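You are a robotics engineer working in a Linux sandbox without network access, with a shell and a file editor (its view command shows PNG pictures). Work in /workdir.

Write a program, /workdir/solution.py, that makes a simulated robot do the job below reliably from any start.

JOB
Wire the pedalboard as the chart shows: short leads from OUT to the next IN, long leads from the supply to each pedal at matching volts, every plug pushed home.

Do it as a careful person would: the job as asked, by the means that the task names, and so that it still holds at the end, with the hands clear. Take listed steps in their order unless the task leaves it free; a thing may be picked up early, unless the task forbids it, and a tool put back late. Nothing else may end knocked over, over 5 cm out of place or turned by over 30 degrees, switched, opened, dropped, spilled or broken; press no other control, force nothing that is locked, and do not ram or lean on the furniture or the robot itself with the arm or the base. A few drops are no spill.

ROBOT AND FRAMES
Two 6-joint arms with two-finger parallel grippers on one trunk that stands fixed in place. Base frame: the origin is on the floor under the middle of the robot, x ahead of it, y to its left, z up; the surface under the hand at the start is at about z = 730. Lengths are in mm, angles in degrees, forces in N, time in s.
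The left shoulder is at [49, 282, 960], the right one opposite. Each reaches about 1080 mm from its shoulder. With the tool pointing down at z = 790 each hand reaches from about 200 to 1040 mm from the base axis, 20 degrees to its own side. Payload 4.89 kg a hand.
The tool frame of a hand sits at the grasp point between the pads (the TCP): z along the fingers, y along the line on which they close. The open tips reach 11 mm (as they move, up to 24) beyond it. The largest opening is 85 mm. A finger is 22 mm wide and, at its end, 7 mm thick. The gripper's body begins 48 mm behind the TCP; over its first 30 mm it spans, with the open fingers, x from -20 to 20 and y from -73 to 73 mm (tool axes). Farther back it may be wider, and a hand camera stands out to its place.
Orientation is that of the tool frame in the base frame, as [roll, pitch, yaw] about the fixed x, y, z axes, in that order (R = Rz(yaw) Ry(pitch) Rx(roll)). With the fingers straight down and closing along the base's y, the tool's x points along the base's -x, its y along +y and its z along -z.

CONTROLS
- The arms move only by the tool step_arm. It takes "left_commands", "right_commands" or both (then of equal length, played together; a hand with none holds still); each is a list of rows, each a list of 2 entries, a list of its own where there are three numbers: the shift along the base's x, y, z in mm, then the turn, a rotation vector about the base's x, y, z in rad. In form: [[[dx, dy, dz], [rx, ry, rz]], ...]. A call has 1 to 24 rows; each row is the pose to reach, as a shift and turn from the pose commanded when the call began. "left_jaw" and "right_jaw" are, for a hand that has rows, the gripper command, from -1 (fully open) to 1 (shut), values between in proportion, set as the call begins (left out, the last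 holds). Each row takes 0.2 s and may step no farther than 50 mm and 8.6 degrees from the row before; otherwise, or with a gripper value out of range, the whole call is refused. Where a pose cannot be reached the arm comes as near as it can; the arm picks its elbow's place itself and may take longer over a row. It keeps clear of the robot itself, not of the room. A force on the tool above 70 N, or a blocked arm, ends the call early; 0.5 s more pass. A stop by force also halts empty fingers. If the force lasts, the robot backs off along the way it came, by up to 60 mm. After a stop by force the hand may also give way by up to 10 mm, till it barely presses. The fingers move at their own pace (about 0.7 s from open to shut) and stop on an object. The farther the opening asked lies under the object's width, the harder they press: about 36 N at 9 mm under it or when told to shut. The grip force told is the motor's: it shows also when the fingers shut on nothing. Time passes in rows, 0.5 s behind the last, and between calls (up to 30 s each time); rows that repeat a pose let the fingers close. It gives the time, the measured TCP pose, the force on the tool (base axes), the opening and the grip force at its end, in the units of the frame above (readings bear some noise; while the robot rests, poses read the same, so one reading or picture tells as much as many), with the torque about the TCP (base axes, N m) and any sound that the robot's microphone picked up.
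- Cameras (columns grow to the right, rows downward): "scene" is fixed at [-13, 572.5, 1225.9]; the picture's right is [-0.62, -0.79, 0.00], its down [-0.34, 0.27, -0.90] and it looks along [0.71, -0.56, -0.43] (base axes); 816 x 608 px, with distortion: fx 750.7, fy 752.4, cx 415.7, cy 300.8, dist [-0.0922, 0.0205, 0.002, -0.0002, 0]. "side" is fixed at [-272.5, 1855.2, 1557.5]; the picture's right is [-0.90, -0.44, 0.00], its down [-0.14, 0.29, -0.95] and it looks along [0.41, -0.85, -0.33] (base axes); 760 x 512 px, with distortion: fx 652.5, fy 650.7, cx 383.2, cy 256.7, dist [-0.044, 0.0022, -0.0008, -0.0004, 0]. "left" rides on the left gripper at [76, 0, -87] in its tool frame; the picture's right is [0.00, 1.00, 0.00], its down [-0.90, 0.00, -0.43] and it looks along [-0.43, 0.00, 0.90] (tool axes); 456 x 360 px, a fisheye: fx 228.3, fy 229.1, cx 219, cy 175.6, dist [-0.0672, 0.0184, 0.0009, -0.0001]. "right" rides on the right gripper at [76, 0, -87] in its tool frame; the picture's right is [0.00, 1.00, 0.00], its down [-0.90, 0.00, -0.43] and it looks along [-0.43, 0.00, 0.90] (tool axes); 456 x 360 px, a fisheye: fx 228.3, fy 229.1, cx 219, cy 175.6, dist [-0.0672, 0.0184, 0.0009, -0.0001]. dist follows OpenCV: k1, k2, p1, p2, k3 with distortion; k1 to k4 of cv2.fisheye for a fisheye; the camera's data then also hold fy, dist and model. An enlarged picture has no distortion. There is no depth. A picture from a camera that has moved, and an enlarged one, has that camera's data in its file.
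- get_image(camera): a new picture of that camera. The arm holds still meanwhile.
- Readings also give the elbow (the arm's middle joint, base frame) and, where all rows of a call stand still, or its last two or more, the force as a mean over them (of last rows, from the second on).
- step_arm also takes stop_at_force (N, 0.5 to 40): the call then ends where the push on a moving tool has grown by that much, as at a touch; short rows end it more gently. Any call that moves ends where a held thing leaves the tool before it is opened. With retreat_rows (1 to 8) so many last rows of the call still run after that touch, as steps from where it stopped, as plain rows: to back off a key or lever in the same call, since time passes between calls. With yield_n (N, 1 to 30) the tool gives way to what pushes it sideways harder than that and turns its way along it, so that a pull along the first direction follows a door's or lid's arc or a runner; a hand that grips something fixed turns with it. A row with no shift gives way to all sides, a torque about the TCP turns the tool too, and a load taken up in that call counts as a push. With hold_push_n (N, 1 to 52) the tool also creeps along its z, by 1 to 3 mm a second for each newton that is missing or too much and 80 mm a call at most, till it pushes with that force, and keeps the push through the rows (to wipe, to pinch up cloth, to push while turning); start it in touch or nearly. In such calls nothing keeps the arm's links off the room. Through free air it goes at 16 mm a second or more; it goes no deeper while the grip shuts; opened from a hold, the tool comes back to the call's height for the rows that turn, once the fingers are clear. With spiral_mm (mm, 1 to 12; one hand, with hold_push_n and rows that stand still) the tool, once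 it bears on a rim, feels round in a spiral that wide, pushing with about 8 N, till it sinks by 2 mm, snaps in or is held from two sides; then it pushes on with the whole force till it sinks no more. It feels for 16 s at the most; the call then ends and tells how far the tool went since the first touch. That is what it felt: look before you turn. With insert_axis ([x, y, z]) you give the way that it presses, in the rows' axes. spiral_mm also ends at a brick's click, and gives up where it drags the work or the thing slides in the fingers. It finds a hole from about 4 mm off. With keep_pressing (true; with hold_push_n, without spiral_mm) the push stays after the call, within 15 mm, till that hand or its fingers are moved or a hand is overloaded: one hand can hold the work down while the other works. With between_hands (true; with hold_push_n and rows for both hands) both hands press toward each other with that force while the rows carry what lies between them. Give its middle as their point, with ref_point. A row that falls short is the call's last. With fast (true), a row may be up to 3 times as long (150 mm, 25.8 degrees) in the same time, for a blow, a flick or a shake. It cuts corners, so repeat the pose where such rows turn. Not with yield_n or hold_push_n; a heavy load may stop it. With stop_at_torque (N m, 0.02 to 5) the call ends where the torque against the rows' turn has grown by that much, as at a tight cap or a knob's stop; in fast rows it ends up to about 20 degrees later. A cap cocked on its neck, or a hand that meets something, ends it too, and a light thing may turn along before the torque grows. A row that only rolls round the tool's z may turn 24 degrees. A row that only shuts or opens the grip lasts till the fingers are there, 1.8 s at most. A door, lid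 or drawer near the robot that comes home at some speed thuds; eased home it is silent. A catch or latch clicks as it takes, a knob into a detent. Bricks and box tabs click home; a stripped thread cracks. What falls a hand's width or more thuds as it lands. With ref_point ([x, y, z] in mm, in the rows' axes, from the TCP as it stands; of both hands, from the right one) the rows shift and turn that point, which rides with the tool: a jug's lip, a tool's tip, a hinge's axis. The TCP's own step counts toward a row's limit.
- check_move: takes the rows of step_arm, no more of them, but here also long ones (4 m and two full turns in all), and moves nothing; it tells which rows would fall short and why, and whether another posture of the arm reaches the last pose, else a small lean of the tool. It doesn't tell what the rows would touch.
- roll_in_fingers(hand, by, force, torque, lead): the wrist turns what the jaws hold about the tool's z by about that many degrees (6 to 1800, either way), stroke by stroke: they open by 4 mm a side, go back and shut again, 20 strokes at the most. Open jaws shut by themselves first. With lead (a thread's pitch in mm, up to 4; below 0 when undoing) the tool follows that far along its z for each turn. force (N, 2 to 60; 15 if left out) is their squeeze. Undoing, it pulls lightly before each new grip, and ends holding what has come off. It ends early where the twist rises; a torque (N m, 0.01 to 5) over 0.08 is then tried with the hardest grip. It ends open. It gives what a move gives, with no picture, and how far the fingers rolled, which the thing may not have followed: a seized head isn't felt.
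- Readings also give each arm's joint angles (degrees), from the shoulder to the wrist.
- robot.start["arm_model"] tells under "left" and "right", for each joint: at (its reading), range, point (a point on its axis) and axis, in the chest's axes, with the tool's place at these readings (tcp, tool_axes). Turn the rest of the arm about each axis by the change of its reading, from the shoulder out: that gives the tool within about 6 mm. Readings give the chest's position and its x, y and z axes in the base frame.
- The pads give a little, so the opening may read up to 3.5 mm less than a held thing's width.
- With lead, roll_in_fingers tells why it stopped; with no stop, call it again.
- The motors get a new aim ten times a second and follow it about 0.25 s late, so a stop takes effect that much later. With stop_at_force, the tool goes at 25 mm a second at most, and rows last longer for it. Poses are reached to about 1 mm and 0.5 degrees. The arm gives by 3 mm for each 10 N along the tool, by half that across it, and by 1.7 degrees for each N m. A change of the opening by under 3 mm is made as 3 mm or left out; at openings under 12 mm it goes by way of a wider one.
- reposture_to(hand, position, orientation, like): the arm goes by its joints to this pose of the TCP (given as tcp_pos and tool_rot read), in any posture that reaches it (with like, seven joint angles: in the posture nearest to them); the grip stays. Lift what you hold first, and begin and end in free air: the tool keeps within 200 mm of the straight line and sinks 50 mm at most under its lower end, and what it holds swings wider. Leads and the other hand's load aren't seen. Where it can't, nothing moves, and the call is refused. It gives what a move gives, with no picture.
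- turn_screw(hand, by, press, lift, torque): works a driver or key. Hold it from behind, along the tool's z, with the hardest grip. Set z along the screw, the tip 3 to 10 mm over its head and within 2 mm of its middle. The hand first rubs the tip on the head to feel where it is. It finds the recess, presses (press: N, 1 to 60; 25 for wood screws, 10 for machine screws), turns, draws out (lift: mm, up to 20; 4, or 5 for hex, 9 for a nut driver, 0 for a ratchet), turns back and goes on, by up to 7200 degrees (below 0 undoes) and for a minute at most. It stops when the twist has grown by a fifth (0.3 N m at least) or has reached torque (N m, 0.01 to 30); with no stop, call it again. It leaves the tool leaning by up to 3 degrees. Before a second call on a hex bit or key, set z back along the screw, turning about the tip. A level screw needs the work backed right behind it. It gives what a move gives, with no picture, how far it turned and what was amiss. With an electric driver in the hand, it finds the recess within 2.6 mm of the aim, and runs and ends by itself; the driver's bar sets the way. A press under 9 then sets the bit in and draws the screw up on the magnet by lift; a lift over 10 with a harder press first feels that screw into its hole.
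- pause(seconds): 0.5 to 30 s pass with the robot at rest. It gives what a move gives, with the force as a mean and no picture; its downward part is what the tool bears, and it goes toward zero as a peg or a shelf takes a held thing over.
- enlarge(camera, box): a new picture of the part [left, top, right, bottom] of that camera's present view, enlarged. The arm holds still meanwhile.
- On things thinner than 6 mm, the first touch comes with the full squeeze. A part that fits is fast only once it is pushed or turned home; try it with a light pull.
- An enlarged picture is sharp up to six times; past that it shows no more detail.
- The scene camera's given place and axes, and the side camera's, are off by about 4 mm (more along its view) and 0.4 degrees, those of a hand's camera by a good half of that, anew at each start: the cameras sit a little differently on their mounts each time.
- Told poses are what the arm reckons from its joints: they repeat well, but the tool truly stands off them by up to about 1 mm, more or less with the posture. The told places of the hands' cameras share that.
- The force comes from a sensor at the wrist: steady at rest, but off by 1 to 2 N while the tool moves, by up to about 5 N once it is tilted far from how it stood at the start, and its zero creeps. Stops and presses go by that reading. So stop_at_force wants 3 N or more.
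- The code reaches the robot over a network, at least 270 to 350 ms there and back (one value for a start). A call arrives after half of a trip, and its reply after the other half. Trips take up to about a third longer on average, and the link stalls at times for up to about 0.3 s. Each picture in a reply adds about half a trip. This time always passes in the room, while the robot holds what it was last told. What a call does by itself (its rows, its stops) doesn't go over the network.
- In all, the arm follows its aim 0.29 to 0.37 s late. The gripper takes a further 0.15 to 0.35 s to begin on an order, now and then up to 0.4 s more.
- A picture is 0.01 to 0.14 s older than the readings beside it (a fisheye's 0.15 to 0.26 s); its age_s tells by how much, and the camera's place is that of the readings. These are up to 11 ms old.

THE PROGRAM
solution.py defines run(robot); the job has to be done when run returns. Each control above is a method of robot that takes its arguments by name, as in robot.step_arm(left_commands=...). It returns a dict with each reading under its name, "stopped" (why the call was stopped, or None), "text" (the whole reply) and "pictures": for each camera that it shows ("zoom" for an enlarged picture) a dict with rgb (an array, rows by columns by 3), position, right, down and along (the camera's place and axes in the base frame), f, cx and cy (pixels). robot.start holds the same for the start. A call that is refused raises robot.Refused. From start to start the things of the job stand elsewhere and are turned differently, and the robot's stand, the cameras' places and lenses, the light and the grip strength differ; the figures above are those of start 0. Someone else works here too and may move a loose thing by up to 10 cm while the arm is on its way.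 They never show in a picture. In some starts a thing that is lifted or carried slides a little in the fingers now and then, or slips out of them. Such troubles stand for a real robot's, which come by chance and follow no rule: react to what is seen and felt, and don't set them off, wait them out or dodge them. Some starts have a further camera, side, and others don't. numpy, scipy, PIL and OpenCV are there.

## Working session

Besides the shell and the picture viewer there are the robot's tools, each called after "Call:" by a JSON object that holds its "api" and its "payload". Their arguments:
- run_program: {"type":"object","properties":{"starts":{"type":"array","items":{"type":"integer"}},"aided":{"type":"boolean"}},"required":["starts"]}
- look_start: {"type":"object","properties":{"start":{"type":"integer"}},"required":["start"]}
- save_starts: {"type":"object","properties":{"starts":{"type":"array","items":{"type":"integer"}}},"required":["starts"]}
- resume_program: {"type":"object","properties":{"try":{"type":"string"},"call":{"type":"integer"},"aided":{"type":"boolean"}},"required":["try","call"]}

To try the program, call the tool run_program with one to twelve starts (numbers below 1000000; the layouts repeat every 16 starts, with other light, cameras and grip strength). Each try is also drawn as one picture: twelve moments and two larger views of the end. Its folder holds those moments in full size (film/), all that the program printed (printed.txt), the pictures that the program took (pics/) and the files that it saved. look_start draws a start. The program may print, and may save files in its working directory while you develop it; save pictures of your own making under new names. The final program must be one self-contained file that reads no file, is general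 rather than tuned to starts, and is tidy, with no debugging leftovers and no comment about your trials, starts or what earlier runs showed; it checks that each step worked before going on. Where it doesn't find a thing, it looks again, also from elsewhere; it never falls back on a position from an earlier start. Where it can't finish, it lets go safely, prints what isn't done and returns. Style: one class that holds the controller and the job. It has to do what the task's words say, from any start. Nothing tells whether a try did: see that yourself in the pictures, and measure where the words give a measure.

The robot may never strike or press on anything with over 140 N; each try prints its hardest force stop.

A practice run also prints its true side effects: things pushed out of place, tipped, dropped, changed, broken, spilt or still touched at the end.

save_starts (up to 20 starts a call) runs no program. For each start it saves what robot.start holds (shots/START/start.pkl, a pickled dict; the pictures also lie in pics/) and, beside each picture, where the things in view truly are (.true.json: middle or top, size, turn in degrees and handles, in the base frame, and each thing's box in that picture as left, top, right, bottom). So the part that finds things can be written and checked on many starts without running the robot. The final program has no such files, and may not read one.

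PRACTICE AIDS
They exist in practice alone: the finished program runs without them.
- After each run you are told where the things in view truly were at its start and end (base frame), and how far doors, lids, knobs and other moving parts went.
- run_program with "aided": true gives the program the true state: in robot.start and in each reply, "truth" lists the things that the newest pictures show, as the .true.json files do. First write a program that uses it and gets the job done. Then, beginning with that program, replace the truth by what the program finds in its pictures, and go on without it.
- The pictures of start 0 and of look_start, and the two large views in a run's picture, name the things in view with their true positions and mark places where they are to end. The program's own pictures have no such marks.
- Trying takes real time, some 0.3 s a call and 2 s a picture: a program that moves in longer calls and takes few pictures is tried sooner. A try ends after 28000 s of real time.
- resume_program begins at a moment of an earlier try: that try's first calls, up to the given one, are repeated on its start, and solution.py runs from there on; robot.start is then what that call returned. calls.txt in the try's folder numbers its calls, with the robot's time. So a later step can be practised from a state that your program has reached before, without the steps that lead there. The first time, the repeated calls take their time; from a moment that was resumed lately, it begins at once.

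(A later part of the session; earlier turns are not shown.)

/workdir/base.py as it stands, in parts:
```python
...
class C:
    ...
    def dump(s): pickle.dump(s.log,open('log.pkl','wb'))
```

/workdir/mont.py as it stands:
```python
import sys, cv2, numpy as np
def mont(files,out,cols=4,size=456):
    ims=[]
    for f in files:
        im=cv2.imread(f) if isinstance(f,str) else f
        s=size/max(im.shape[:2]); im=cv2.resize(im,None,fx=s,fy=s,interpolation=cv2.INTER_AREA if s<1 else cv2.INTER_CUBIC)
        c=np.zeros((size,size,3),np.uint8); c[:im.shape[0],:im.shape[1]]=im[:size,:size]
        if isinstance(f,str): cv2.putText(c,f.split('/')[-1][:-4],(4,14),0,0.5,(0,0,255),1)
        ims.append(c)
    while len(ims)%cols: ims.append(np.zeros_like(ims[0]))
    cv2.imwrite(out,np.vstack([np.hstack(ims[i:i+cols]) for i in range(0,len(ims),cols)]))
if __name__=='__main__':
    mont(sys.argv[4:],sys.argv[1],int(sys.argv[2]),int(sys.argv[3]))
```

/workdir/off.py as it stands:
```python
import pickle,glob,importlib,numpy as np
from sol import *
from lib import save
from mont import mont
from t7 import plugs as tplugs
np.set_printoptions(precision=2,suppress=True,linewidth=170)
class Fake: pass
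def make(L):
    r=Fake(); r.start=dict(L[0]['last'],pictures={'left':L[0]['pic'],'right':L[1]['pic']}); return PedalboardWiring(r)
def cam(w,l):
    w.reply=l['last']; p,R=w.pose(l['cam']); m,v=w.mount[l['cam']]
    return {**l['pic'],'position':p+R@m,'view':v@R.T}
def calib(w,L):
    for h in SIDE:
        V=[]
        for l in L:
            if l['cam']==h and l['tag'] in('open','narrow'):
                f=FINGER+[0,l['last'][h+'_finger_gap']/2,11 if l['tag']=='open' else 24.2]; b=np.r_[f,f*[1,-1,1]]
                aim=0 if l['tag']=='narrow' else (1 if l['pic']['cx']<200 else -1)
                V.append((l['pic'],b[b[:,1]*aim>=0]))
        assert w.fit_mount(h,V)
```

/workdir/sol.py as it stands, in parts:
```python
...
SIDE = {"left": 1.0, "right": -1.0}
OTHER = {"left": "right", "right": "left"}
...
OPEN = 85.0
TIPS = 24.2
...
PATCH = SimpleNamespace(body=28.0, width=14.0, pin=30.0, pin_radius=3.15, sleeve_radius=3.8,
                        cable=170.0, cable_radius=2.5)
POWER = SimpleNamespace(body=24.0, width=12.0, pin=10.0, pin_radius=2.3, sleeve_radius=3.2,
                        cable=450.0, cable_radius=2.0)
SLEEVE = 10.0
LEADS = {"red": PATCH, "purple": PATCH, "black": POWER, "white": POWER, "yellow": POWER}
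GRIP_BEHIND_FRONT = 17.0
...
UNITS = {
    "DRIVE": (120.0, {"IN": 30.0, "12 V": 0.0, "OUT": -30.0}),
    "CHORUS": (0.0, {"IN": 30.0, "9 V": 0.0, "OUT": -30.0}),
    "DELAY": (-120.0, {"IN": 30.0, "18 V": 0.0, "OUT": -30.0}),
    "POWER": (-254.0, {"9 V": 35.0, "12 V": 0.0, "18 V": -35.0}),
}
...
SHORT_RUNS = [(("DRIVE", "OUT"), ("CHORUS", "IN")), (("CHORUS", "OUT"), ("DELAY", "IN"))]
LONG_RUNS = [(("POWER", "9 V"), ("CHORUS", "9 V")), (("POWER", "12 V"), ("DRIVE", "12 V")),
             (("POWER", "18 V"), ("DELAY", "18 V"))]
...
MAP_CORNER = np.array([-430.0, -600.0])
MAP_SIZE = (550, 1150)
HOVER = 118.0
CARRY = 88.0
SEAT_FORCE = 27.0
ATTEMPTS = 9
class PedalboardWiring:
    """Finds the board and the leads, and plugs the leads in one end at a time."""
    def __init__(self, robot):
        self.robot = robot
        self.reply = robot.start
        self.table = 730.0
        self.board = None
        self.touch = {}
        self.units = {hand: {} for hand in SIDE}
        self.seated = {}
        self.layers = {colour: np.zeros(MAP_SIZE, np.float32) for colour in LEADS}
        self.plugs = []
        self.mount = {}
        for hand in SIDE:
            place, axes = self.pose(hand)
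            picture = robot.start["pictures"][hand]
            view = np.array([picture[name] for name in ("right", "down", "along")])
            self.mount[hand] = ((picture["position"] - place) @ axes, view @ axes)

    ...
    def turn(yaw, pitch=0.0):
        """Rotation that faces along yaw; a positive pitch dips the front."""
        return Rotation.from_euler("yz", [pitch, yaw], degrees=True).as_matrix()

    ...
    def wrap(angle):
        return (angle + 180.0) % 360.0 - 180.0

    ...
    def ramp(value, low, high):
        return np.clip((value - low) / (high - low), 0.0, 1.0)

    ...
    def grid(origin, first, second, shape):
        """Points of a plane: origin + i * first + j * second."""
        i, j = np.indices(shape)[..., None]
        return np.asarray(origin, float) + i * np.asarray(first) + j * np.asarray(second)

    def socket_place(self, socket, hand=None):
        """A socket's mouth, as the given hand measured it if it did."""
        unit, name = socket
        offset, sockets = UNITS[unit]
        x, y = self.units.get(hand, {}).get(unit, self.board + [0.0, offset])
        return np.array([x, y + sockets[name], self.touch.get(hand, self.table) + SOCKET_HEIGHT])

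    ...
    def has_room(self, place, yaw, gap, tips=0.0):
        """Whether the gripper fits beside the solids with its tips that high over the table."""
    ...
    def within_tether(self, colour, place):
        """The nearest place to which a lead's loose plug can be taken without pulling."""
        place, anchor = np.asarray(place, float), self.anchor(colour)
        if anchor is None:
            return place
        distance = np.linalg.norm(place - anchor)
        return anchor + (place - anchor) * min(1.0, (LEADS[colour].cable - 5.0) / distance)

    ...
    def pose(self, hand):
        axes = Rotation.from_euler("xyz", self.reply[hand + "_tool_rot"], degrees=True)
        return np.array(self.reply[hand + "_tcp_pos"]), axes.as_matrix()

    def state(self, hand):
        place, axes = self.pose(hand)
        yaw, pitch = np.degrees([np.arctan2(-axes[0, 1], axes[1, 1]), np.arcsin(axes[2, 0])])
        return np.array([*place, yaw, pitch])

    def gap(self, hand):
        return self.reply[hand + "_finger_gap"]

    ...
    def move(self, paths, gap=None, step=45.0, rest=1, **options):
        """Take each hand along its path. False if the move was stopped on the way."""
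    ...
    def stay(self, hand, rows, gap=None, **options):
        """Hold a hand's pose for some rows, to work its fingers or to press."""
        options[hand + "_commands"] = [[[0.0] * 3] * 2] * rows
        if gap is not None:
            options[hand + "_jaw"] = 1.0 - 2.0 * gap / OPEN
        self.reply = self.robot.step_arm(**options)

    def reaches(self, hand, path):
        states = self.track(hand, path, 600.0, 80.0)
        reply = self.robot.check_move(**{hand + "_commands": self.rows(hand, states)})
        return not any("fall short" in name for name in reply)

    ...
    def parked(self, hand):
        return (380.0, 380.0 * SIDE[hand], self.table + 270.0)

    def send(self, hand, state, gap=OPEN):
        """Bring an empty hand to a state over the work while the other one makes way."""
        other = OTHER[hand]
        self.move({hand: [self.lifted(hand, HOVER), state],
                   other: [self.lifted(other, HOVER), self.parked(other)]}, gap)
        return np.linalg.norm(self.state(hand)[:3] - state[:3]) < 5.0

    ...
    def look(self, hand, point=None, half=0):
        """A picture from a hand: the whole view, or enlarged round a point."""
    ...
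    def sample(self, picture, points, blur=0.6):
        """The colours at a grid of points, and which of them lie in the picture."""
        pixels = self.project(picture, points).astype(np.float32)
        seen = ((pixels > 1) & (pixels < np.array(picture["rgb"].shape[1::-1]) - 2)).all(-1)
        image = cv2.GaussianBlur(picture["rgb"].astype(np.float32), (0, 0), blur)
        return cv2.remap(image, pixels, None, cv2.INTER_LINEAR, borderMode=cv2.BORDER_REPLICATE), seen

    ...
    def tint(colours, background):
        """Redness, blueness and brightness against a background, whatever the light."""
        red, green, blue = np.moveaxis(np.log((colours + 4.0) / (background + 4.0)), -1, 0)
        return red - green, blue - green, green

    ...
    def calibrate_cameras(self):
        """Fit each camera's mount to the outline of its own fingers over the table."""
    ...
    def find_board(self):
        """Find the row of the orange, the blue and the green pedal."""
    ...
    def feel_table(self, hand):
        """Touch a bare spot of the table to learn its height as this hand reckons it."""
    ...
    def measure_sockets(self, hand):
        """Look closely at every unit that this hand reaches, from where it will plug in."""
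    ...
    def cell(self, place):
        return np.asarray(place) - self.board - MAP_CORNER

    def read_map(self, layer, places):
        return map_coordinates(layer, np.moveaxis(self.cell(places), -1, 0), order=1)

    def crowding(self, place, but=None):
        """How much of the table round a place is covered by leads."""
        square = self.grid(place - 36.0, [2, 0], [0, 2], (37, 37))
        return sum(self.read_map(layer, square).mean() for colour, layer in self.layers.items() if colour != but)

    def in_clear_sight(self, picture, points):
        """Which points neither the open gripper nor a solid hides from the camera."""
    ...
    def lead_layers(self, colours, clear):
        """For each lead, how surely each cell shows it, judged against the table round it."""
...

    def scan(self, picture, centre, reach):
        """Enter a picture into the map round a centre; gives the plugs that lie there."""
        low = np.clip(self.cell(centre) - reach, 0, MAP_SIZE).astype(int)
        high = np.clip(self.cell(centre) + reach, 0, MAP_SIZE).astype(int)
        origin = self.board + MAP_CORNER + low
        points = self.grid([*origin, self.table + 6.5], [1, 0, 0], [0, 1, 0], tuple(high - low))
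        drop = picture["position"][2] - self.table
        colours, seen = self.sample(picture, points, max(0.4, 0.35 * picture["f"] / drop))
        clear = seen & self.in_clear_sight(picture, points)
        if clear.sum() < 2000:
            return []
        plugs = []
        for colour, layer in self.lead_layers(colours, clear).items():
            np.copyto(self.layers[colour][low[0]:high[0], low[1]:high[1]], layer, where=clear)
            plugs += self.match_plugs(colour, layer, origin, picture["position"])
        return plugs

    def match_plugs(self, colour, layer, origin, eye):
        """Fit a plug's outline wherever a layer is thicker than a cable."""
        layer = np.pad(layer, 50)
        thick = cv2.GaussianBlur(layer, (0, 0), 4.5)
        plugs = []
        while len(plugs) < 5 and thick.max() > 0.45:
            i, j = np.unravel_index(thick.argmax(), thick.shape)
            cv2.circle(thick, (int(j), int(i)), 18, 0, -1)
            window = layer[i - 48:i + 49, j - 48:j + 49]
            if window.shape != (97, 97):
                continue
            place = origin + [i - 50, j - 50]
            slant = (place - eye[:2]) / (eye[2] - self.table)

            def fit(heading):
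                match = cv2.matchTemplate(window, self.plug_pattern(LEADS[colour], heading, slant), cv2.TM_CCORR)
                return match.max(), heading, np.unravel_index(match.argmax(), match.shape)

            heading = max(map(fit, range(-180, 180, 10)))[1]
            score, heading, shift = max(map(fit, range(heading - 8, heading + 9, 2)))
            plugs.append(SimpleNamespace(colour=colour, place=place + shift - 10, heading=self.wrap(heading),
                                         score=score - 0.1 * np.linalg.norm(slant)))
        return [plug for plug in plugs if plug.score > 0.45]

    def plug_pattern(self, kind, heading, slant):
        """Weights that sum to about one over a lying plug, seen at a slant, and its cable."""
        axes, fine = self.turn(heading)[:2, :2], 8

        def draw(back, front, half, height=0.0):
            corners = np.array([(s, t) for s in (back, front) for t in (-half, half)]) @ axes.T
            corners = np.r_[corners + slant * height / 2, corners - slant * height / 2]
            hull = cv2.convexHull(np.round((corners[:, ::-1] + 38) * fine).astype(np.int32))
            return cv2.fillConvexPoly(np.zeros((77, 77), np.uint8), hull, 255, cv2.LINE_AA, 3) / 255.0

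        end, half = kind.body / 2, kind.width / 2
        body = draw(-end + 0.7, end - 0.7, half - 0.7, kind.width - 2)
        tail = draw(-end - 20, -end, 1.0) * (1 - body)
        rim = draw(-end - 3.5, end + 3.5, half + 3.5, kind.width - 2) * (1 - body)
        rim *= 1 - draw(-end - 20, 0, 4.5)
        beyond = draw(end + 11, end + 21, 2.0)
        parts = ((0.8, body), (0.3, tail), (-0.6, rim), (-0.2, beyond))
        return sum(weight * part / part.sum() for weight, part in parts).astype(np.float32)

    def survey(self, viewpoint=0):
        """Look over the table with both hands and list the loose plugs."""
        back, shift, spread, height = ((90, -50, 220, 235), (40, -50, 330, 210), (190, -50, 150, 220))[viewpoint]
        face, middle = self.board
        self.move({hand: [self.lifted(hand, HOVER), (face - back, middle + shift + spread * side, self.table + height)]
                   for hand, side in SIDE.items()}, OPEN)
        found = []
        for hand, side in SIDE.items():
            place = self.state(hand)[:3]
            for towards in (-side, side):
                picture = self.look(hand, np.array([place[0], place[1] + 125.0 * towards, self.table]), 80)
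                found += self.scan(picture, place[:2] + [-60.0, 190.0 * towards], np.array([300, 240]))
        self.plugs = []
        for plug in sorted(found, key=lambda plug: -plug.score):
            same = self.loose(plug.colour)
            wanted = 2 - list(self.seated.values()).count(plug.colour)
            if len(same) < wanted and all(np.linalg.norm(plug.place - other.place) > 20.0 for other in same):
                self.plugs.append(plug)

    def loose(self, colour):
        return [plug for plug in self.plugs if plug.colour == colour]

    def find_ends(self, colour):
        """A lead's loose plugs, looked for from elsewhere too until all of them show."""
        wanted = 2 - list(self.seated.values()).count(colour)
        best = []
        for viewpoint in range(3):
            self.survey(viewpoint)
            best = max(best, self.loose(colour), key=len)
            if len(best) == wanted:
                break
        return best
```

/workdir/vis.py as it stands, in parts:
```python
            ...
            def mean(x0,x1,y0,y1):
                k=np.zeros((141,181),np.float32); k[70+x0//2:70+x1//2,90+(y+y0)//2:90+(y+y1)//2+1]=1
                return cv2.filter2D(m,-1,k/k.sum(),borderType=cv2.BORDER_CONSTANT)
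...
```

View /workdir/v/a.png

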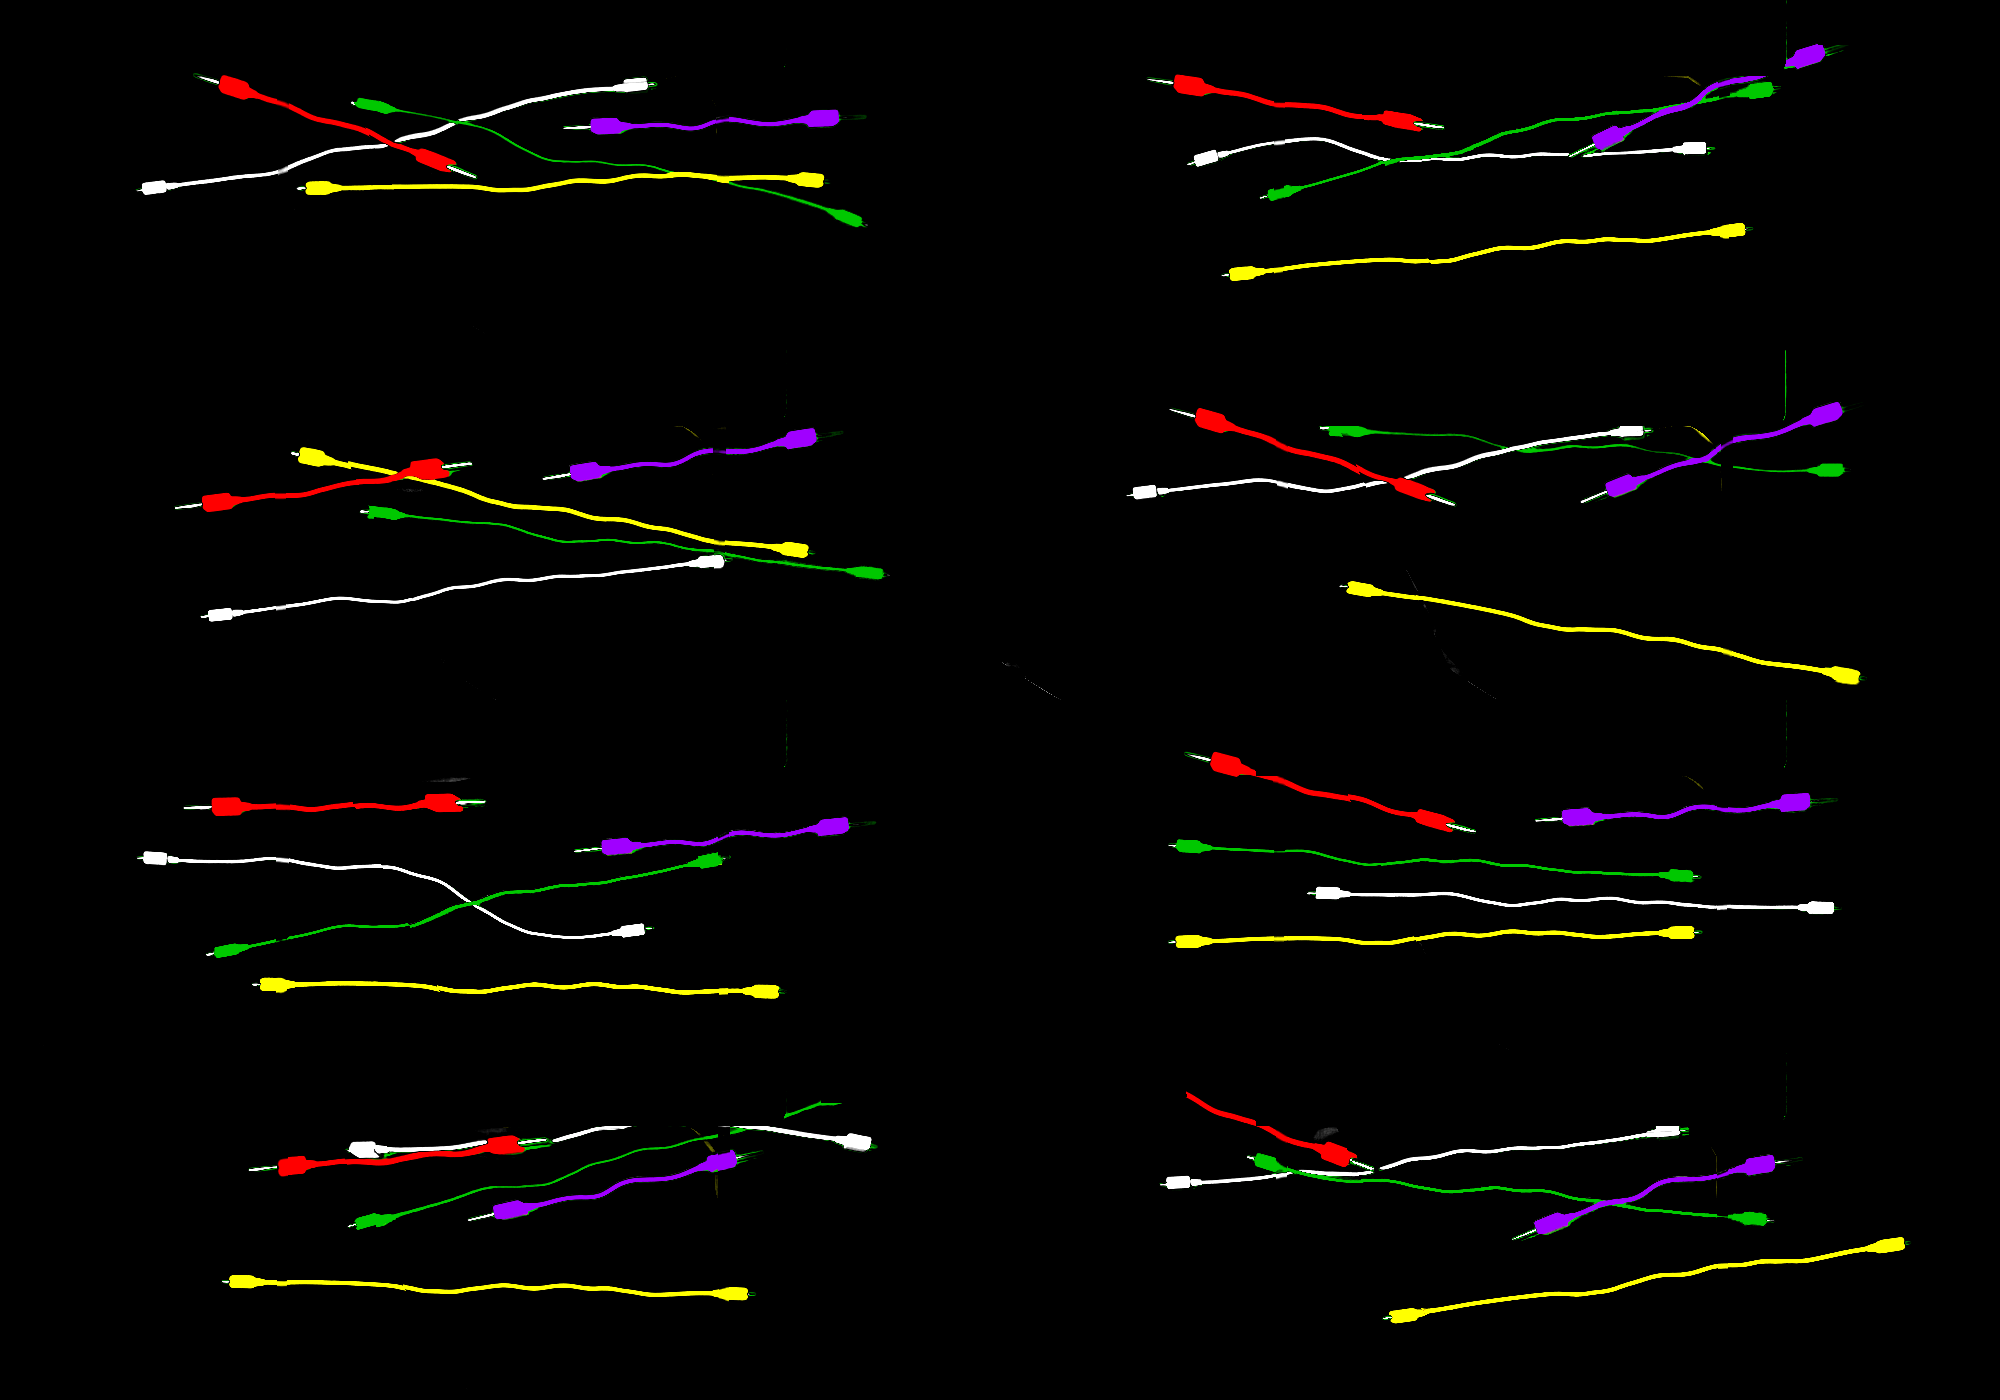

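```bash
cd /workdir; python3 - <<'E'
s=open('sol.py').read()
s=s.replace('''        self.layers = {colour: np.zeros(MAP_SIZE, np.float32) for colour in LEADS}
        self.plugs = []
''','''        self.layers = {colour: np.zeros(MAP_SIZE, np.float32) for colour in LEADS}
        self.slant = np.zeros((*MAP_SIZE, 2), np.float32)
        self.quality = np.zeros(MAP_SIZE, np.float32)
''')
a=s.index("    def scan(self"); b=s.index("    def plug_pattern")
s=s[:a]+'''    def scan(self, picture, centre, reach):
        """Enter a picture into the map round a centre, wherever it gives the steeper view."""
        low = np.clip(self.cell(centre) - reach, 0, np.subtract(MAP_SIZE, 1)).astype(int)
        high = np.clip(self.cell(centre) + reach, low + 1, MAP_SIZE).astype(int)
        part = np.s_[low[0]:high[0], low[1]:high[1]]
        points = self.grid([*(self.board + MAP_CORNER + low), self.table + 6.5],
                           [1, 0, 0], [0, 1, 0], tuple(high - low))
        drop = picture["position"][2] - self.table
        colours, seen = self.sample(picture, points, max(0.4, 0.35 * picture["f"] / drop))
        clear = seen & self.in_clear_sight(picture, points)
        if clear.sum() < 2000:
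            return
        slant = (points - picture["position"])[..., :2] / drop
        quality = 1.0 / (1.0 + np.linalg.norm(slant, axis=-1))
        better = clear & (quality > self.quality[part])
        self.quality[part][better] = quality[better]
        self.slant[part][better] = slant[better]
        for colour, layer in self.lead_layers(colours, clear).items():
            self.layers[colour][part][better] = layer[better]

    def loose_plugs(self, colour):
        """A lead's plugs on the map, the best fit first: tried where it is thicker than a cable."""
        layer = np.pad(self.layers[colour], 48)
        thick = cv2.GaussianBlur(self.layers[colour], (0, 0), 4.5)
        fits = []
        while len(fits) < 8 and thick.max() > 0.45:
            i, j = np.unravel_index(thick.argmax(), MAP_SIZE)
            cv2.circle(thick, (int(j), int(i)), 16, 0, -1)
            window, slant = layer[i:i + 97, j:j + 97], self.slant[i, j]

            def fit(heading):
                match = cv2.matchTemplate(window, self.plug_pattern(LEADS[colour], heading, slant), cv2.TM_CCORR)
                return match.max(), heading, np.unravel_index(match.argmax(), match.shape)

            heading = max(map(fit, range(-180, 180, 10)))[1]
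            score, heading, shift = max(map(fit, range(heading - 8, heading + 9, 2)))
            fits.append(SimpleNamespace(colour=colour, heading=self.wrap(heading), score=score,
                                        place=self.board + MAP_CORNER + [i - 10, j - 10] + shift))
        plugs = []
        for plug in sorted(fits, key=lambda plug: -plug.score):
            if plug.score > 0.6 and all(np.linalg.norm(plug.place - other.place) > 34.0 for other in plugs):
                plugs.append(plug)
        return plugs

'''+s[b:]
a=s.index("    def survey(self")
s=s[:a]+'''    def survey(self, viewpoint=0):
        """Map the table with both hands: afresh from the first viewpoint, adding from the others."""
        back, spread, height = ((80.0, 220.0, 270.0), (30.0, 340.0, 220.0), (200.0, 160.0, 220.0))[viewpoint]
        face, middle = self.board
        self.move({hand: [self.lifted(hand, HOVER), (face - back, middle - 50.0 + spread * side, self.table + height)]
                   for hand, side in SIDE.items()}, OPEN)
        if viewpoint == 0:
            for layer in (self.quality, *self.layers.values()):
                layer.fill(0.0)
        for hand in SIDE:
            place = self.state(hand)[:2]
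            for towards in (-1.0, 1.0):
                aim = np.array([place[0], place[1] + 0.5 * height * towards, self.table])
                self.scan(self.look(hand, aim, 80), place + [-70.0, 170.0 * towards], np.array([300, 220]))

    def find_end(self, colour, side):
        """The lead's loose plug that lies farthest to a side; looks from elsewhere if one is missing."""
        count = 2 - list(self.seated.values()).count(colour)
        for viewpoint in range(3):
            self.survey(viewpoint)
            plugs = self.loose_plugs(colour)[:count]
            if len(plugs) == count and plugs[-1].score > 0.75:
                break
        return max(plugs, key=lambda plug: side * plug.place[1], default=None)

    def look_closely(self, hand, plug):
        """The plug as it lies now, seen from just above it; None if it is gone."""
        for _ in range(3):
            self.send(hand, self.grip_state(plug, self.table + HOVER))
            self.quality.fill(0.0)
            self.scan(self.look(hand, np.array([*plug.place, self.table]), 70), plug.place, 130)
            expected = plug
            plug = min(self.loose_plugs(plug.colour), default=None,
                       key=lambda seen: np.linalg.norm(seen.place - expected.place))
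            distance = np.inf if plug is None else np.linalg.norm(plug.place - expected.place)
            if distance > 110.0:
                return None
            if distance < 12.0 and abs(self.wrap(plug.heading - expected.heading)) < 15.0:
                return plug
        return None

    # ------------------------------------------------------------- taking a plug

    def grip_state(self, plug, z):
        ahead = self.turn(plug.heading)[:2, 0] * (LEADS[plug.colour].body / 2 - GRIP_BEHIND_FRONT)
        return np.array([*(plug.place + ahead), z, np.clip(plug.heading, -177.0, 177.0), 0.0])

    def cover(self, plug, inner, outer, colours):
        """The most that some leads cover of any cut through the strips at the grip, on either side."""
        forward, left = self.turn(plug.heading)[:2, :2].T
        origin = self.grip_state(plug, 0.0)[:2] - 12.0 * forward
        strips = [self.grid(origin + side * inner * left, forward, side * left, (25, int(outer - inner) + 1))
                  for side in (-1, 1)]
        covered = sum(self.read_map(self.layers[colour], np.array(strips)) for colour in colours)
        return gaussian_filter(covered, (0.0, 1.0, 1.0)).max()

    def lies_free(self, plug, side):
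        """Whether the fingers fit round a plug, with no cable over it and no wrong turn in its own."""
        kind = LEADS[plug.colour]
        others = [colour for colour in LEADS if colour != plug.colour]
        return (self.has_room(self.grip_state(plug, 0.0)[:2], plug.heading, kind.width + 9.0)
                and self.cover(plug, 0.0, 2.0, others) < 0.7 and side * plug.heading > -120.0)

    def grasp(self, hand, plug):
        """Take a lying plug by its body; gives the height of its axis over the TCP, or None."""
        kind = LEADS[plug.colour]
        half, floor = kind.width / 2, self.touch[hand] + TIPS
        others = [colour for colour in LEADS if colour != plug.colour]
        beside = max(self.cover(plug, half + 2.0, half + 12.0, others),
                     self.cover(plug, half + 5.0, half + 12.0, [plug.colour]))
        clearance = 5.2 if beside > 0.6 else 1.3
        self.move({hand: [self.grip_state(plug, floor + 65.0)]}, kind.width + 9.0, rest=4)
        if not self.move({hand: [self.grip_state(plug, floor + clearance)]}, step=5.0, stop_at_force=4):
            self.move({hand: [self.state(hand) + [0.0, 0.0, 0.8, 0.0, 0.0]]})
        clearance = self.state(hand)[2] - floor
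        if clearance < 8.5:
            self.stay(hand, 5, 0.0)
            if self.holds(hand, kind):
                return half + (1.5 if clearance > 4.0 else 0.0) - clearance - TIPS
        self.let_go(hand, kind.width + 9.0)
        return None

    def holds(self, hand, kind):
        return abs(self.gap(hand) - kind.width) < 1.5

    def let_go(self, hand, gap):
        self.stay(hand, 5, gap)
        self.move({hand: [self.lifted(hand, HOVER)]})

    def lay_down(self, hand, kind):
        """Put a held plug on the table before the board."""
        x, y, z, yaw, _ = self.state(hand)
        x = min(x, self.board[0] - 110.0)
        self.move({hand: [(x, y, z, yaw)]}, step=5.0, stop_at_force=8)
        self.move({hand: [(*self.state(hand)[:2], self.touch[hand] + TIPS + 2.0, yaw)]}, step=5.0, stop_at_force=5)
        self.let_go(hand, kind.width + 9.0)

    def pull_clear(self, colour, plug, goal):
        """Press the shut fingers on the cable behind a plug, and draw it towards a goal."""
        kind, anchor = LEADS[colour], self.anchor(colour)
        line = cv2.GaussianBlur(self.layers[colour], (0, 0), 1.5)
        bulk = cv2.dilate(cv2.GaussianBlur(self.layers[colour], (0, 0), 4.5), np.ones((25, 25)))
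        foreign = cv2.GaussianBlur(sum(self.layers.values()) - self.layers[colour], (0, 0), 6.0)
        cable = (line > 0.5) & (bulk < 0.75) & (line > cv2.dilate(line, np.ones((5, 5))) - 0.05)
        places = np.argwhere(cable) + self.board + MAP_CORNER
        if len(places) == 0:
            return
        if plug is None:
            end = places[np.argmax(np.linalg.norm(places - (goal if anchor is None else anchor), axis=1))]
            behind = end
        else:
            end = plug.place
            behind = end - self.turn(plug.heading)[:2, 0] * (kind.body / 2 + SLEEVE + 20.0)
        cost = np.linalg.norm(places - behind, axis=1) + 400.0 * foreign[cable]
        place = next((place for place in places[np.argsort(cost)] if self.has_room(place, 0.0, 0.0, 3.0)), None)
        if place is None:
            return
        spots = [self.within_tether(colour, end + length * self.turn(way)[:2, 0])
                 for length in (50.0, 90.0, 130.0) for way in range(90, 271, 30)]
        spot = min(spots, key=lambda spot: 500.0 * self.crowding(spot, colour) + 0.4 * np.linalg.norm(spot - goal)
                   + 3.0 * max(0.0, spot[0] - self.board[0] + 70.0))
        target = self.within_tether(colour, place + spot - end)
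        hand = self.choose_hand([(*place, self.table + TIPS), (*target, self.table + TIPS)])
        if hand is None or not self.send(hand, np.array([*place, self.table + HOVER]), 0.0):
            return
        floor = self.touch[hand] + TIPS
        self.move({hand: [(*place, floor + 65.0)]}, rest=3)
        self.move({hand: [(*place, floor - 4.0)]}, step=4.0, stop_at_force=4)
        if self.state(hand)[2] < floor + 12.0:
            self.stay(hand, 4, hold_push_n=5, keep_pressing=True)
            self.move({hand: [(*target, self.state(hand)[2])]}, step=9.0, hold_push_n=5)
        self.move({hand: [self.lifted(hand, HOVER)]})

    def choose_hand(self, path, unit=None):
        """The nearer of the hands that can follow a path and have seen the unit; None if neither."""
        nearer = "left" if np.mean([state[1] for state in path]) > 0.0 else "right"
        for hand in (nearer, OTHER[nearer]):
            if unit is not None and unit not in self.units[hand]:
                continue
            if abs(self.state(OTHER[hand])[1] - path[0][1]) < 300.0 and hand != nearer:
                self.move({nearer: [self.lifted(nearer, HOVER), self.parked(nearer)]})
            if self.reaches(hand, path):
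                return hand
        return None

    # --------------------------------------------------------------- plugging in

    def edge_profile(self, picture, origin, forward, left, band, outside):
        """Along a line at 0.1 mm a step: how clearly a plug's part gives way to the table there."""
        lanes = [self.grid(origin + side * band[0] * left, 0.1 * forward, side * (band[1] - band[0]) / 4 * left,
                           (1200, 5)) for side in (-1, 1)]
        colours = self.sample(picture, np.concatenate(lanes, 1))[0].mean(1)
        table = np.median(picture["rgb"][:60], (0, 1))
        red, blue, light = self.tint(gaussian_filter1d(colours, 3.0, axis=0), table)
        bare = self.ramp(np.hypot(red, blue), 0.22, 0.12) * self.ramp(light, -1.1, -0.7)
        change = np.linalg.norm(gaussian_filter1d(np.log(colours + 8.0), 3.5, axis=0, order=1), axis=1)
        return np.tanh(12.0 * change) * np.roll(bare, -11 * outside)

    def measure_hold(self, hand, kind, rise):
        """How the plug sits in the fingers, from its sleeve's end, its body's front and its tip.

        Gives the body's front ahead of and above the TCP, the plug's pitch, and the weakest edge.
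        """
        place, axes = self.pose(hand)
        forward, left, up = -axes[:, 0], axes[:, 1], -axes[:, 2]
        picture = self.look(hand, place + 3.0 * forward + rise * up, 66)
        eye = (picture["position"] - place) @ np.array([forward, up]).T
        origin = place - 45.0 * forward + rise * up
        edges = [(-kind.body - SLEEVE, -1.7, (kind.cable_radius + 0.4, kind.sleeve_radius - 0.25), -1),
                 (-0.4, kind.width / 2 - 0.3, (kind.pin_radius + 0.6, kind.width / 2 - 1.6), 1),
                 (kind.pin - 0.32 * kind.pin_radius, 0.73 * kind.pin_radius, (0.0, 0.8), 1)]
        front, height, pitch = np.meshgrid(np.arange(4.0, 30.0, 0.2), rise + np.arange(-4.0, 4.1, 0.5),
                                           np.arange(-25.0, 25.1, 0.5))
        cos, sin = np.cos(np.radians(pitch)), np.sin(np.radians(pitch))
        strengths = []
        for along, above, band, outside in edges:
            x, z = front + along * cos + above * sin, height - along * sin + above * cos
            seen_at = eye[0] + (x - eye[0]) * (rise - eye[1]) / (z - eye[1])
            profile = self.edge_profile(picture, origin, forward, left, band, outside)
            strengths.append(np.interp(seen_at, np.arange(1200) * 0.1 - 45.0, profile))
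        score = sum(strengths) - 0.03 * (height - rise) ** 2 - 0.0006 * pitch ** 2
        best = np.unravel_index(score.argmax(), score.shape)
        return SimpleNamespace(front=front[best], rise=height[best], pitch=pitch[best],
                               clarity=min(strength[best] for strength in strengths))

    def staging(self, colour, socket, side):
        """Where a held plug is measured over the table, turned the way its cable hangs easily."""
        x, y, _ = self.socket_place(socket)
        tight = LEADS[colour] is PATCH and self.anchor(colour) is not None
        place = self.within_tether(colour, [x - 130.0, y + (55.0 * side if tight else 0.0)])
        return np.array([*place, self.table + CARRY, 50.0 * side, 0.0])

    def carry(self, hand, colour, path):
        """Move a held plug, slowly and feeling for a snag once its lead is plugged in anywhere."""
        guard = {"step": 12.0, "stop_at_force": 7} if self.seated else {"step": 20.0}
        return self.move({hand: path}, **guard) and self.holds(hand, LEADS[colour])

    def present(self, hand, colour, staging, rise):
        """Measure the held plug at the staging place, or beside it if cables blur the view."""
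        best = None
        for change in ([0, 0, 0, 0, 0], [-8, 0, 20, 0.3 * staging[3], 0], [8, 0, -10, 0.6 * staging[3], 0]):
            if not self.carry(hand, colour, [staging + change]):
                return None
            hold = self.measure_hold(hand, LEADS[colour], rise)
            if best is None or hold.clarity > best.clarity:
                best = hold
            if best.clarity > 0.35:
                break
        room = best.front - 11.0 - 18.0 * np.tan(np.radians(max(0.0, -best.pitch)))
        return best if room > 1.5 and abs(best.pitch) < 14.0 else None

    def insert(self, hand, colour, socket, hold):
        """Lead the pin into the socket and push the plug home. Stays clear of it if that fails."""
        kind, mouth = LEADS[colour], self.socket_place(socket, hand)
        home = mouth - self.turn(0.0, -hold.pitch) @ [hold.front, 0.0, hold.rise]

        def at(depth, lift=0.0):
            return np.array([home[0] - kind.pin + depth, home[1], home[2] + lift, 0.0, -hold.pitch])

        def depth():
            return self.state(hand)[0] - home[0] + kind.pin

        if not self.carry(hand, colour, [at(-12.0, self.state(hand)[2] - home[2]), at(-8.0)]):
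            return False
        self.move({hand: [at(-7.0)]})
        if not self.move({hand: [at(5.0)]}, step=2.0, stop_at_force=5) and depth() < 3.0:
            self.stay(hand, 5, hold_push_n=SEAT_FORCE, spiral_mm=5, insert_axis=[1, 0, 0])
        if depth() > 3.0 and self.push_home(hand, home[0]) and self.holds(hand, kind):
            return True
        self.move({hand: [self.state(hand) - [depth() + 10.0, 0.0, 0.0, 0.0, 0.0]]}, step=4.0)
        return False

    def push_home(self, hand, home):
        """Push along the socket until the plug goes no farther; whether that is at its stop."""
        for _ in range(4):
            before = self.state(hand)[0]
            self.stay(hand, 10, hold_push_n=SEAT_FORCE, insert_axis=[1, 0, 0])
            if self.state(hand)[0] - before < 0.7:
                break
        return self.state(hand)[0] > home - 3.0

    def try_plug(self, colour, socket, side):
        """One attempt at taking a lead's end to a socket, or else at laying it better."""
        kind, staging = LEADS[colour], self.staging(colour, socket, side)
        plug = self.find_end(colour, side)
        goal = staging[:2] if kind is PATCH else np.array([self.board[0] - 210.0, staging[1] + 80.0 * side])
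        hand = rise = None
        if plug is not None and self.lies_free(plug, side):
            mouth = self.socket_place(socket)
            hand = self.choose_hand([self.grip_state(plug, self.table + TIPS), staging, mouth + [-15.0, 0.0, 18.0]],
                                    socket[0])
        if hand is not None:
            plug = self.look_closely(hand, plug)
            if plug is None:
                return False
            if self.lies_free(plug, side):
                rise = self.grasp(hand, plug)
        if rise is None:
            self.pull_clear(colour, plug, goal)
            return False
        lifted = self.lifted(hand, CARRY)
        out = self.within_tether(colour, [min(lifted[0], staging[0]), lifted[1]])
        if self.carry(hand, colour, [lifted, (*out, *staging[2:])]):
            for _ in range(2):
                hold = self.present(hand, colour, staging, rise)
                if hold is None:
                    break
                if self.insert(hand, colour, socket, hold):
                    self.let_go(hand, kind.width + 6.0)
                    self.seated[socket] = colour
                    return True
                self.carry(hand, colour, [self.lifted(hand, CARRY)])
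        self.lay_down(hand, kind)
        return False

    def sleeve_shortfall(self, socket):
        """How far a socket's plug stands out beyond its stop, seen from above; None if none shows."""
        kind = LEADS[self.seated[socket]]
        hand = max((hand for hand in SIDE if socket[0] in self.units[hand]),
                   key=lambda hand: SIDE[hand] * self.socket_place(socket)[1])
        end = self.socket_place(socket, hand) - [kind.body + SLEEVE, 0.0, 0.0]
        self.send(hand, np.array([end[0] + 60.0, end[1], self.table + HOVER]))
        picture = self.look(hand, end + [10.0, 0.0, 0.0], 50)
        band = (kind.cable_radius + 0.4, kind.sleeve_radius - 0.25)
        profile = self.edge_profile(picture, end - [45.0, 0.0, 0.0], np.array([1.0, 0.0, 0.0]),
                                    np.array([0.0, 1.0, 0.0]), band, -1)[300:500]
        return 15.0 - 0.1 * profile.argmax() if profile.max() > 0.2 else None

    # ------------------------------------------------------------------- the job

    def get_ready(self):
        """Calibrate, and find the board, the table's height and every socket. Says what is missing."""
        if not self.find_board():
            return "the pedalboard was not found"
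        if not (self.calibrate_cameras() or self.calibrate_cameras()):
            return "the hand cameras could not be calibrated"
        self.survey()
        if not all(self.feel_table(hand) for hand in SIDE):
            return "the table was not felt"
        self.table = np.mean(list(self.touch.values()))
        for hand in SIDE:
            self.measure_sockets(hand)
        seen = [(unit, place) for units in self.units.values() for unit, place in units.items()]
        if {unit for unit, _ in seen} != set(UNITS):
            return "not every socket was found"
        self.board = np.mean([place - [0.0, UNITS[unit][0]] for unit, place in seen], 0)
        return None

    def plan(self):
        """Every (lead, socket, side of the lead) in order: the short leads, the supply, the pedals."""
        self.survey()
        middle = {colour: (np.argwhere(layer > 0.5).mean(0) if layer.max() > 0.5 else np.zeros(2))
                  for colour, layer in self.layers.items()}
        short = sorted((colour for colour in LEADS if LEADS[colour] is PATCH), key=lambda colour: -middle[colour][1])
        long = sorted((colour for colour in LEADS if LEADS[colour] is POWER), key=lambda colour: -middle[colour][0])
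        steps = [(colour, socket, side) for colour, run in zip(short, SHORT_RUNS) for socket, side in zip(run, (1, -1))]
        steps += [(colour, supply, -1) for colour, (supply, _) in zip(long, LONG_RUNS)]
        pedals = [(colour, pedal, 1) for colour, (_, pedal) in zip(long, LONG_RUNS)]
        return steps + sorted(pedals, key=lambda step: self.socket_place(step[1])[1])

    def wire(self):
        """Do the whole job; gives a list of what isn't done."""
        trouble = self.get_ready()
        if trouble:
            return [trouble]
        steps = self.plan()
        for colour, socket, side in steps:
            any(self.try_plug(colour, socket, side) for _ in range(ATTEMPTS))
        for socket in list(self.seated):
            self.sleeve_shortfall(socket)
        return [f"the {colour} lead is not home in {' '.join(socket)}"
                for colour, socket, _ in steps if socket not in self.seated]

    def finish(self):
        self.move({hand: [self.lifted(hand, HOVER), self.parked(hand)] for hand in SIDE})


def run(robot):
    job = PedalboardWiring(robot)
    for trouble in job.wire():
        print("Not done:", trouble)
    job.finish()
'''
open('sol.py','w').write(s)
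E
cat > dev.py <<'E'

# ---- development harness
import pickle,time,traceback
def _log(*a):
    with open('log.txt','a') as f: print(*a,file=f)
def _fmt(v):
    if isinstance(v,SimpleNamespace): return '{'+' '.join(f'{k}={_fmt(x)}' for k,x in vars(v).items())+'}' if not hasattr(v,'cable') else 'kind'
    if isinstance(v,np.ndarray): return '['+','.join('%.1f'%x for x in v.ravel()[:6])+']'
    if isinstance(v,(float,np.floating)): return '%.2f'%v
    if isinstance(v,(list,tuple)): return '('+','.join(_fmt(x) for x in v)+')'
    if isinstance(v,dict): return 'pic' if 'rgb' in v else str({k:_fmt(x) for k,x in v.items()})
    return str(v)
class _Spy:
    def __init__(s,r): s.r=r; s.start=r.start; s.truth=r.start.get('truth'); s.Refused=r.Refused; s.n=0; s.stack=[]; s.pics=[]; s.t=0
    def __getattr__(s,n):
        def f(**k):
            o=getattr(s.r,n)(**k); s.n+=1
            if o.get('truth'): s.truth=o['truth']
            if n=='step_arm':
                s.t=o['time_s']
                for h in SIDE:
                    if h+'_commands' in k:
                        ex={a:b for a,b in o.items() if a=='heard' or 'since the first' in a and h in a}
                        _log('      #%d'%s.n,s.stack[-1] if s.stack else '',h[0],o[h+'_tcp_pos'],o[h+'_tool_rot'],'F',o[h+'_force'],'gap',o[h+'_finger_gap'],{a:b for a,b in k.items() if 'commands' not in a and 'jaw' not in a and 'axis' not in a} or '',('STOP '+o['stopped'][:90]) if o['stopped'] else '',ex or '')
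            if n=='check_move' and any('fall short' in a for a in o): _log('      check',o['text'][:200])
            return o
        return f
def _tplugs(truth,col):
    out=[]
    lead=[l for l in truth or [] if l['name'].startswith(col) and l['name'].endswith('lead')]
    for t in truth or []:
        if t['name'].endswith('plug') and t['name'].startswith(col) and lead:
            c=np.array(t['centre']); ends=np.array(lead[0]['corners']); d=c-ends[np.argmin(np.linalg.norm(ends-c,axis=1))]; d/=np.linalg.norm(d)
            out.append((c,d))
    return out
def _trace(name):
    f=getattr(PedalboardWiring,name)
    def g(s,*a,**k):
        r=s.robot; r.stack.append(name); n=r.n
        if name=='try_plug': _log('TRY',_fmt(a),'call',n,'t',r.t)
        try: o=f(s,*a,**k)
        finally: r.stack.pop()
        extra=''
        if name=='measure_hold' and r.truth:
            p,R=s.pose(a[0]); T=[x for c in LEADS for x in _tplugs(r.truth,c)]
            if T:
                c,d=min(T,key=lambda x:np.linalg.norm(x[0]-p)); kd=a[1]; fr=(c+d*((kd.body+10+kd.pin)/2-kd.pin)-p)@R
                extra='TRUE front %.1f rise %.1f pitch %.1f'%(-fr[0],-fr[2],np.degrees(np.arcsin((d@R)[2])))
        _log('  '*len(r.stack)+name,_fmt(a),'->',_fmt(o),'#%d'%r.n,extra)
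        return o
    setattr(PedalboardWiring,name,g)
for _n in 'try_plug find_end look_closely lies_free grasp lay_down pull_clear choose_hand measure_hold present insert push_home sleeve_shortfall get_ready plan feel_table match_sockets find_board calibrate_cameras check_plug reseat'.split():
    if hasattr(PedalboardWiring,_n): _trace(_n)
_look=PedalboardWiring.look
def _look2(s,hand,*a):
    p=_look(s,hand,*a); r=s.robot; tag=r.stack[-1] if r.stack else ''
    q=dict(p,rgb=cv2.imencode('.jpg',p['rgb'],[1,97])[1])
    r.pics.append(dict(n=r.n,tag=tag,cam=hand,pic=q,truth=r.truth if tag!='find_end' else None,pose=s.pose(hand),seated=dict(s.seated)))
    return p
PedalboardWiring.look=_look2
_run=run
def run(robot):
    r=_Spy(robot); t=time.time(); keep=[]
    init=PedalboardWiring.__init__
    def init2(s,x): init(s,x); keep.append(s)
    PedalboardWiring.__init__=init2
    try: _run(r)
    finally:
        w=keep[0]; _log('END real %.0f sim %.0f'%(time.time()-t,r.t),'board',_fmt(w.board),w.seated)
        pickle.dump(dict(pics=r.pics,board=w.board,units=w.units,touch=w.touch,table=w.table,mount=w.mount),open('log.pkl','wb'))
E
cat sol.py dev.py > solution.py; python3 -c "import solution"
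```

```text
(no output)
```

Call:
{"api": "run_program", "payload": {"starts": [16], "aided": true}}

```text
start 16: the program ran to its end; ended at 2740 s after 1366 calls; force stops 0; side effects: none; picture: runs/011_start16/film.png
truly, at the start (base frame, mm): red patch lead middle [682.0, 245.0, 736.0]; red patch plug middle [716.0, 358.0, 737.0], turned 162.0 degrees; red patch plug middle [638.0, 135.0, 737.0], turned -20.0 degrees; purple patch lead middle [713.0, -199.0, 733.0]; purple patch plug middle [705.0, -81.0, 737.0], turned 99.0 degrees; purple patch plug middle [725.0, -316.0, 737.0], turned 104.0 degrees; black power lead middle [677.0, 59.0, 732.0]; black power plug middle [666.0, 305.0, 736.0], turned -85.0 degrees; black power plug middle [689.0, -186.0, 736.0], turned -78.0 degrees; white power lead middle [618.0, 39.0, 732.0]; white power plug middle [633.0, 285.0, 736.0], turned 85.0 degrees; white power plug middle [603.0, -206.0, 736.0], turned 78.0 degrees; yellow power lead middle [537.0, 121.0, 732.0]; yellow power plug middle [596.0, 360.0, 736.0], turned 76.0 degrees; yellow power plug middle [479.0, -117.0, 736.0], turned 94.0 degrees
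truly, at the end (base frame, mm): red patch lead middle [507.0, 138.0, 741.0]; red patch plug middle [506.0, 213.0, 740.0], turned 123.0 degrees; red patch plug middle [602.0, 74.0, 740.0], turned 60.0 degrees; purple patch lead middle [613.0, 39.0, 747.0]; purple patch plug middle [720.0, 61.0, 771.0], turned -180.0 degrees; purple patch plug middle [586.0, -42.0, 739.0], turned 30.0 degrees; black power lead middle [678.0, 4.0, 743.0]; black power plug middle [706.0, 94.0, 771.0], turned -126.0 degrees; black power plug middle [711.0, -126.0, 771.0], turned 162.0 degrees; white power lead middle [635.0, 24.0, 746.0]; white power plug middle [711.0, 212.0, 771.0], turned -35.0 degrees; white power plug middle [711.0, -162.0, 771.0], turned 104.0 degrees; yellow power lead middle [587.0, -115.0, 749.0]; yellow power plug middle [712.0, -28.0, 772.0], turned -6.0 degrees; yellow power plug middle [711.0, -198.0, 771.0], turned 88.0 degrees
Not done: the red lead is not home in DRIVE OUT
Not done: the red lead is not home in CHORUS IN
Not done: the purple lead is not home in DELAY IN
```

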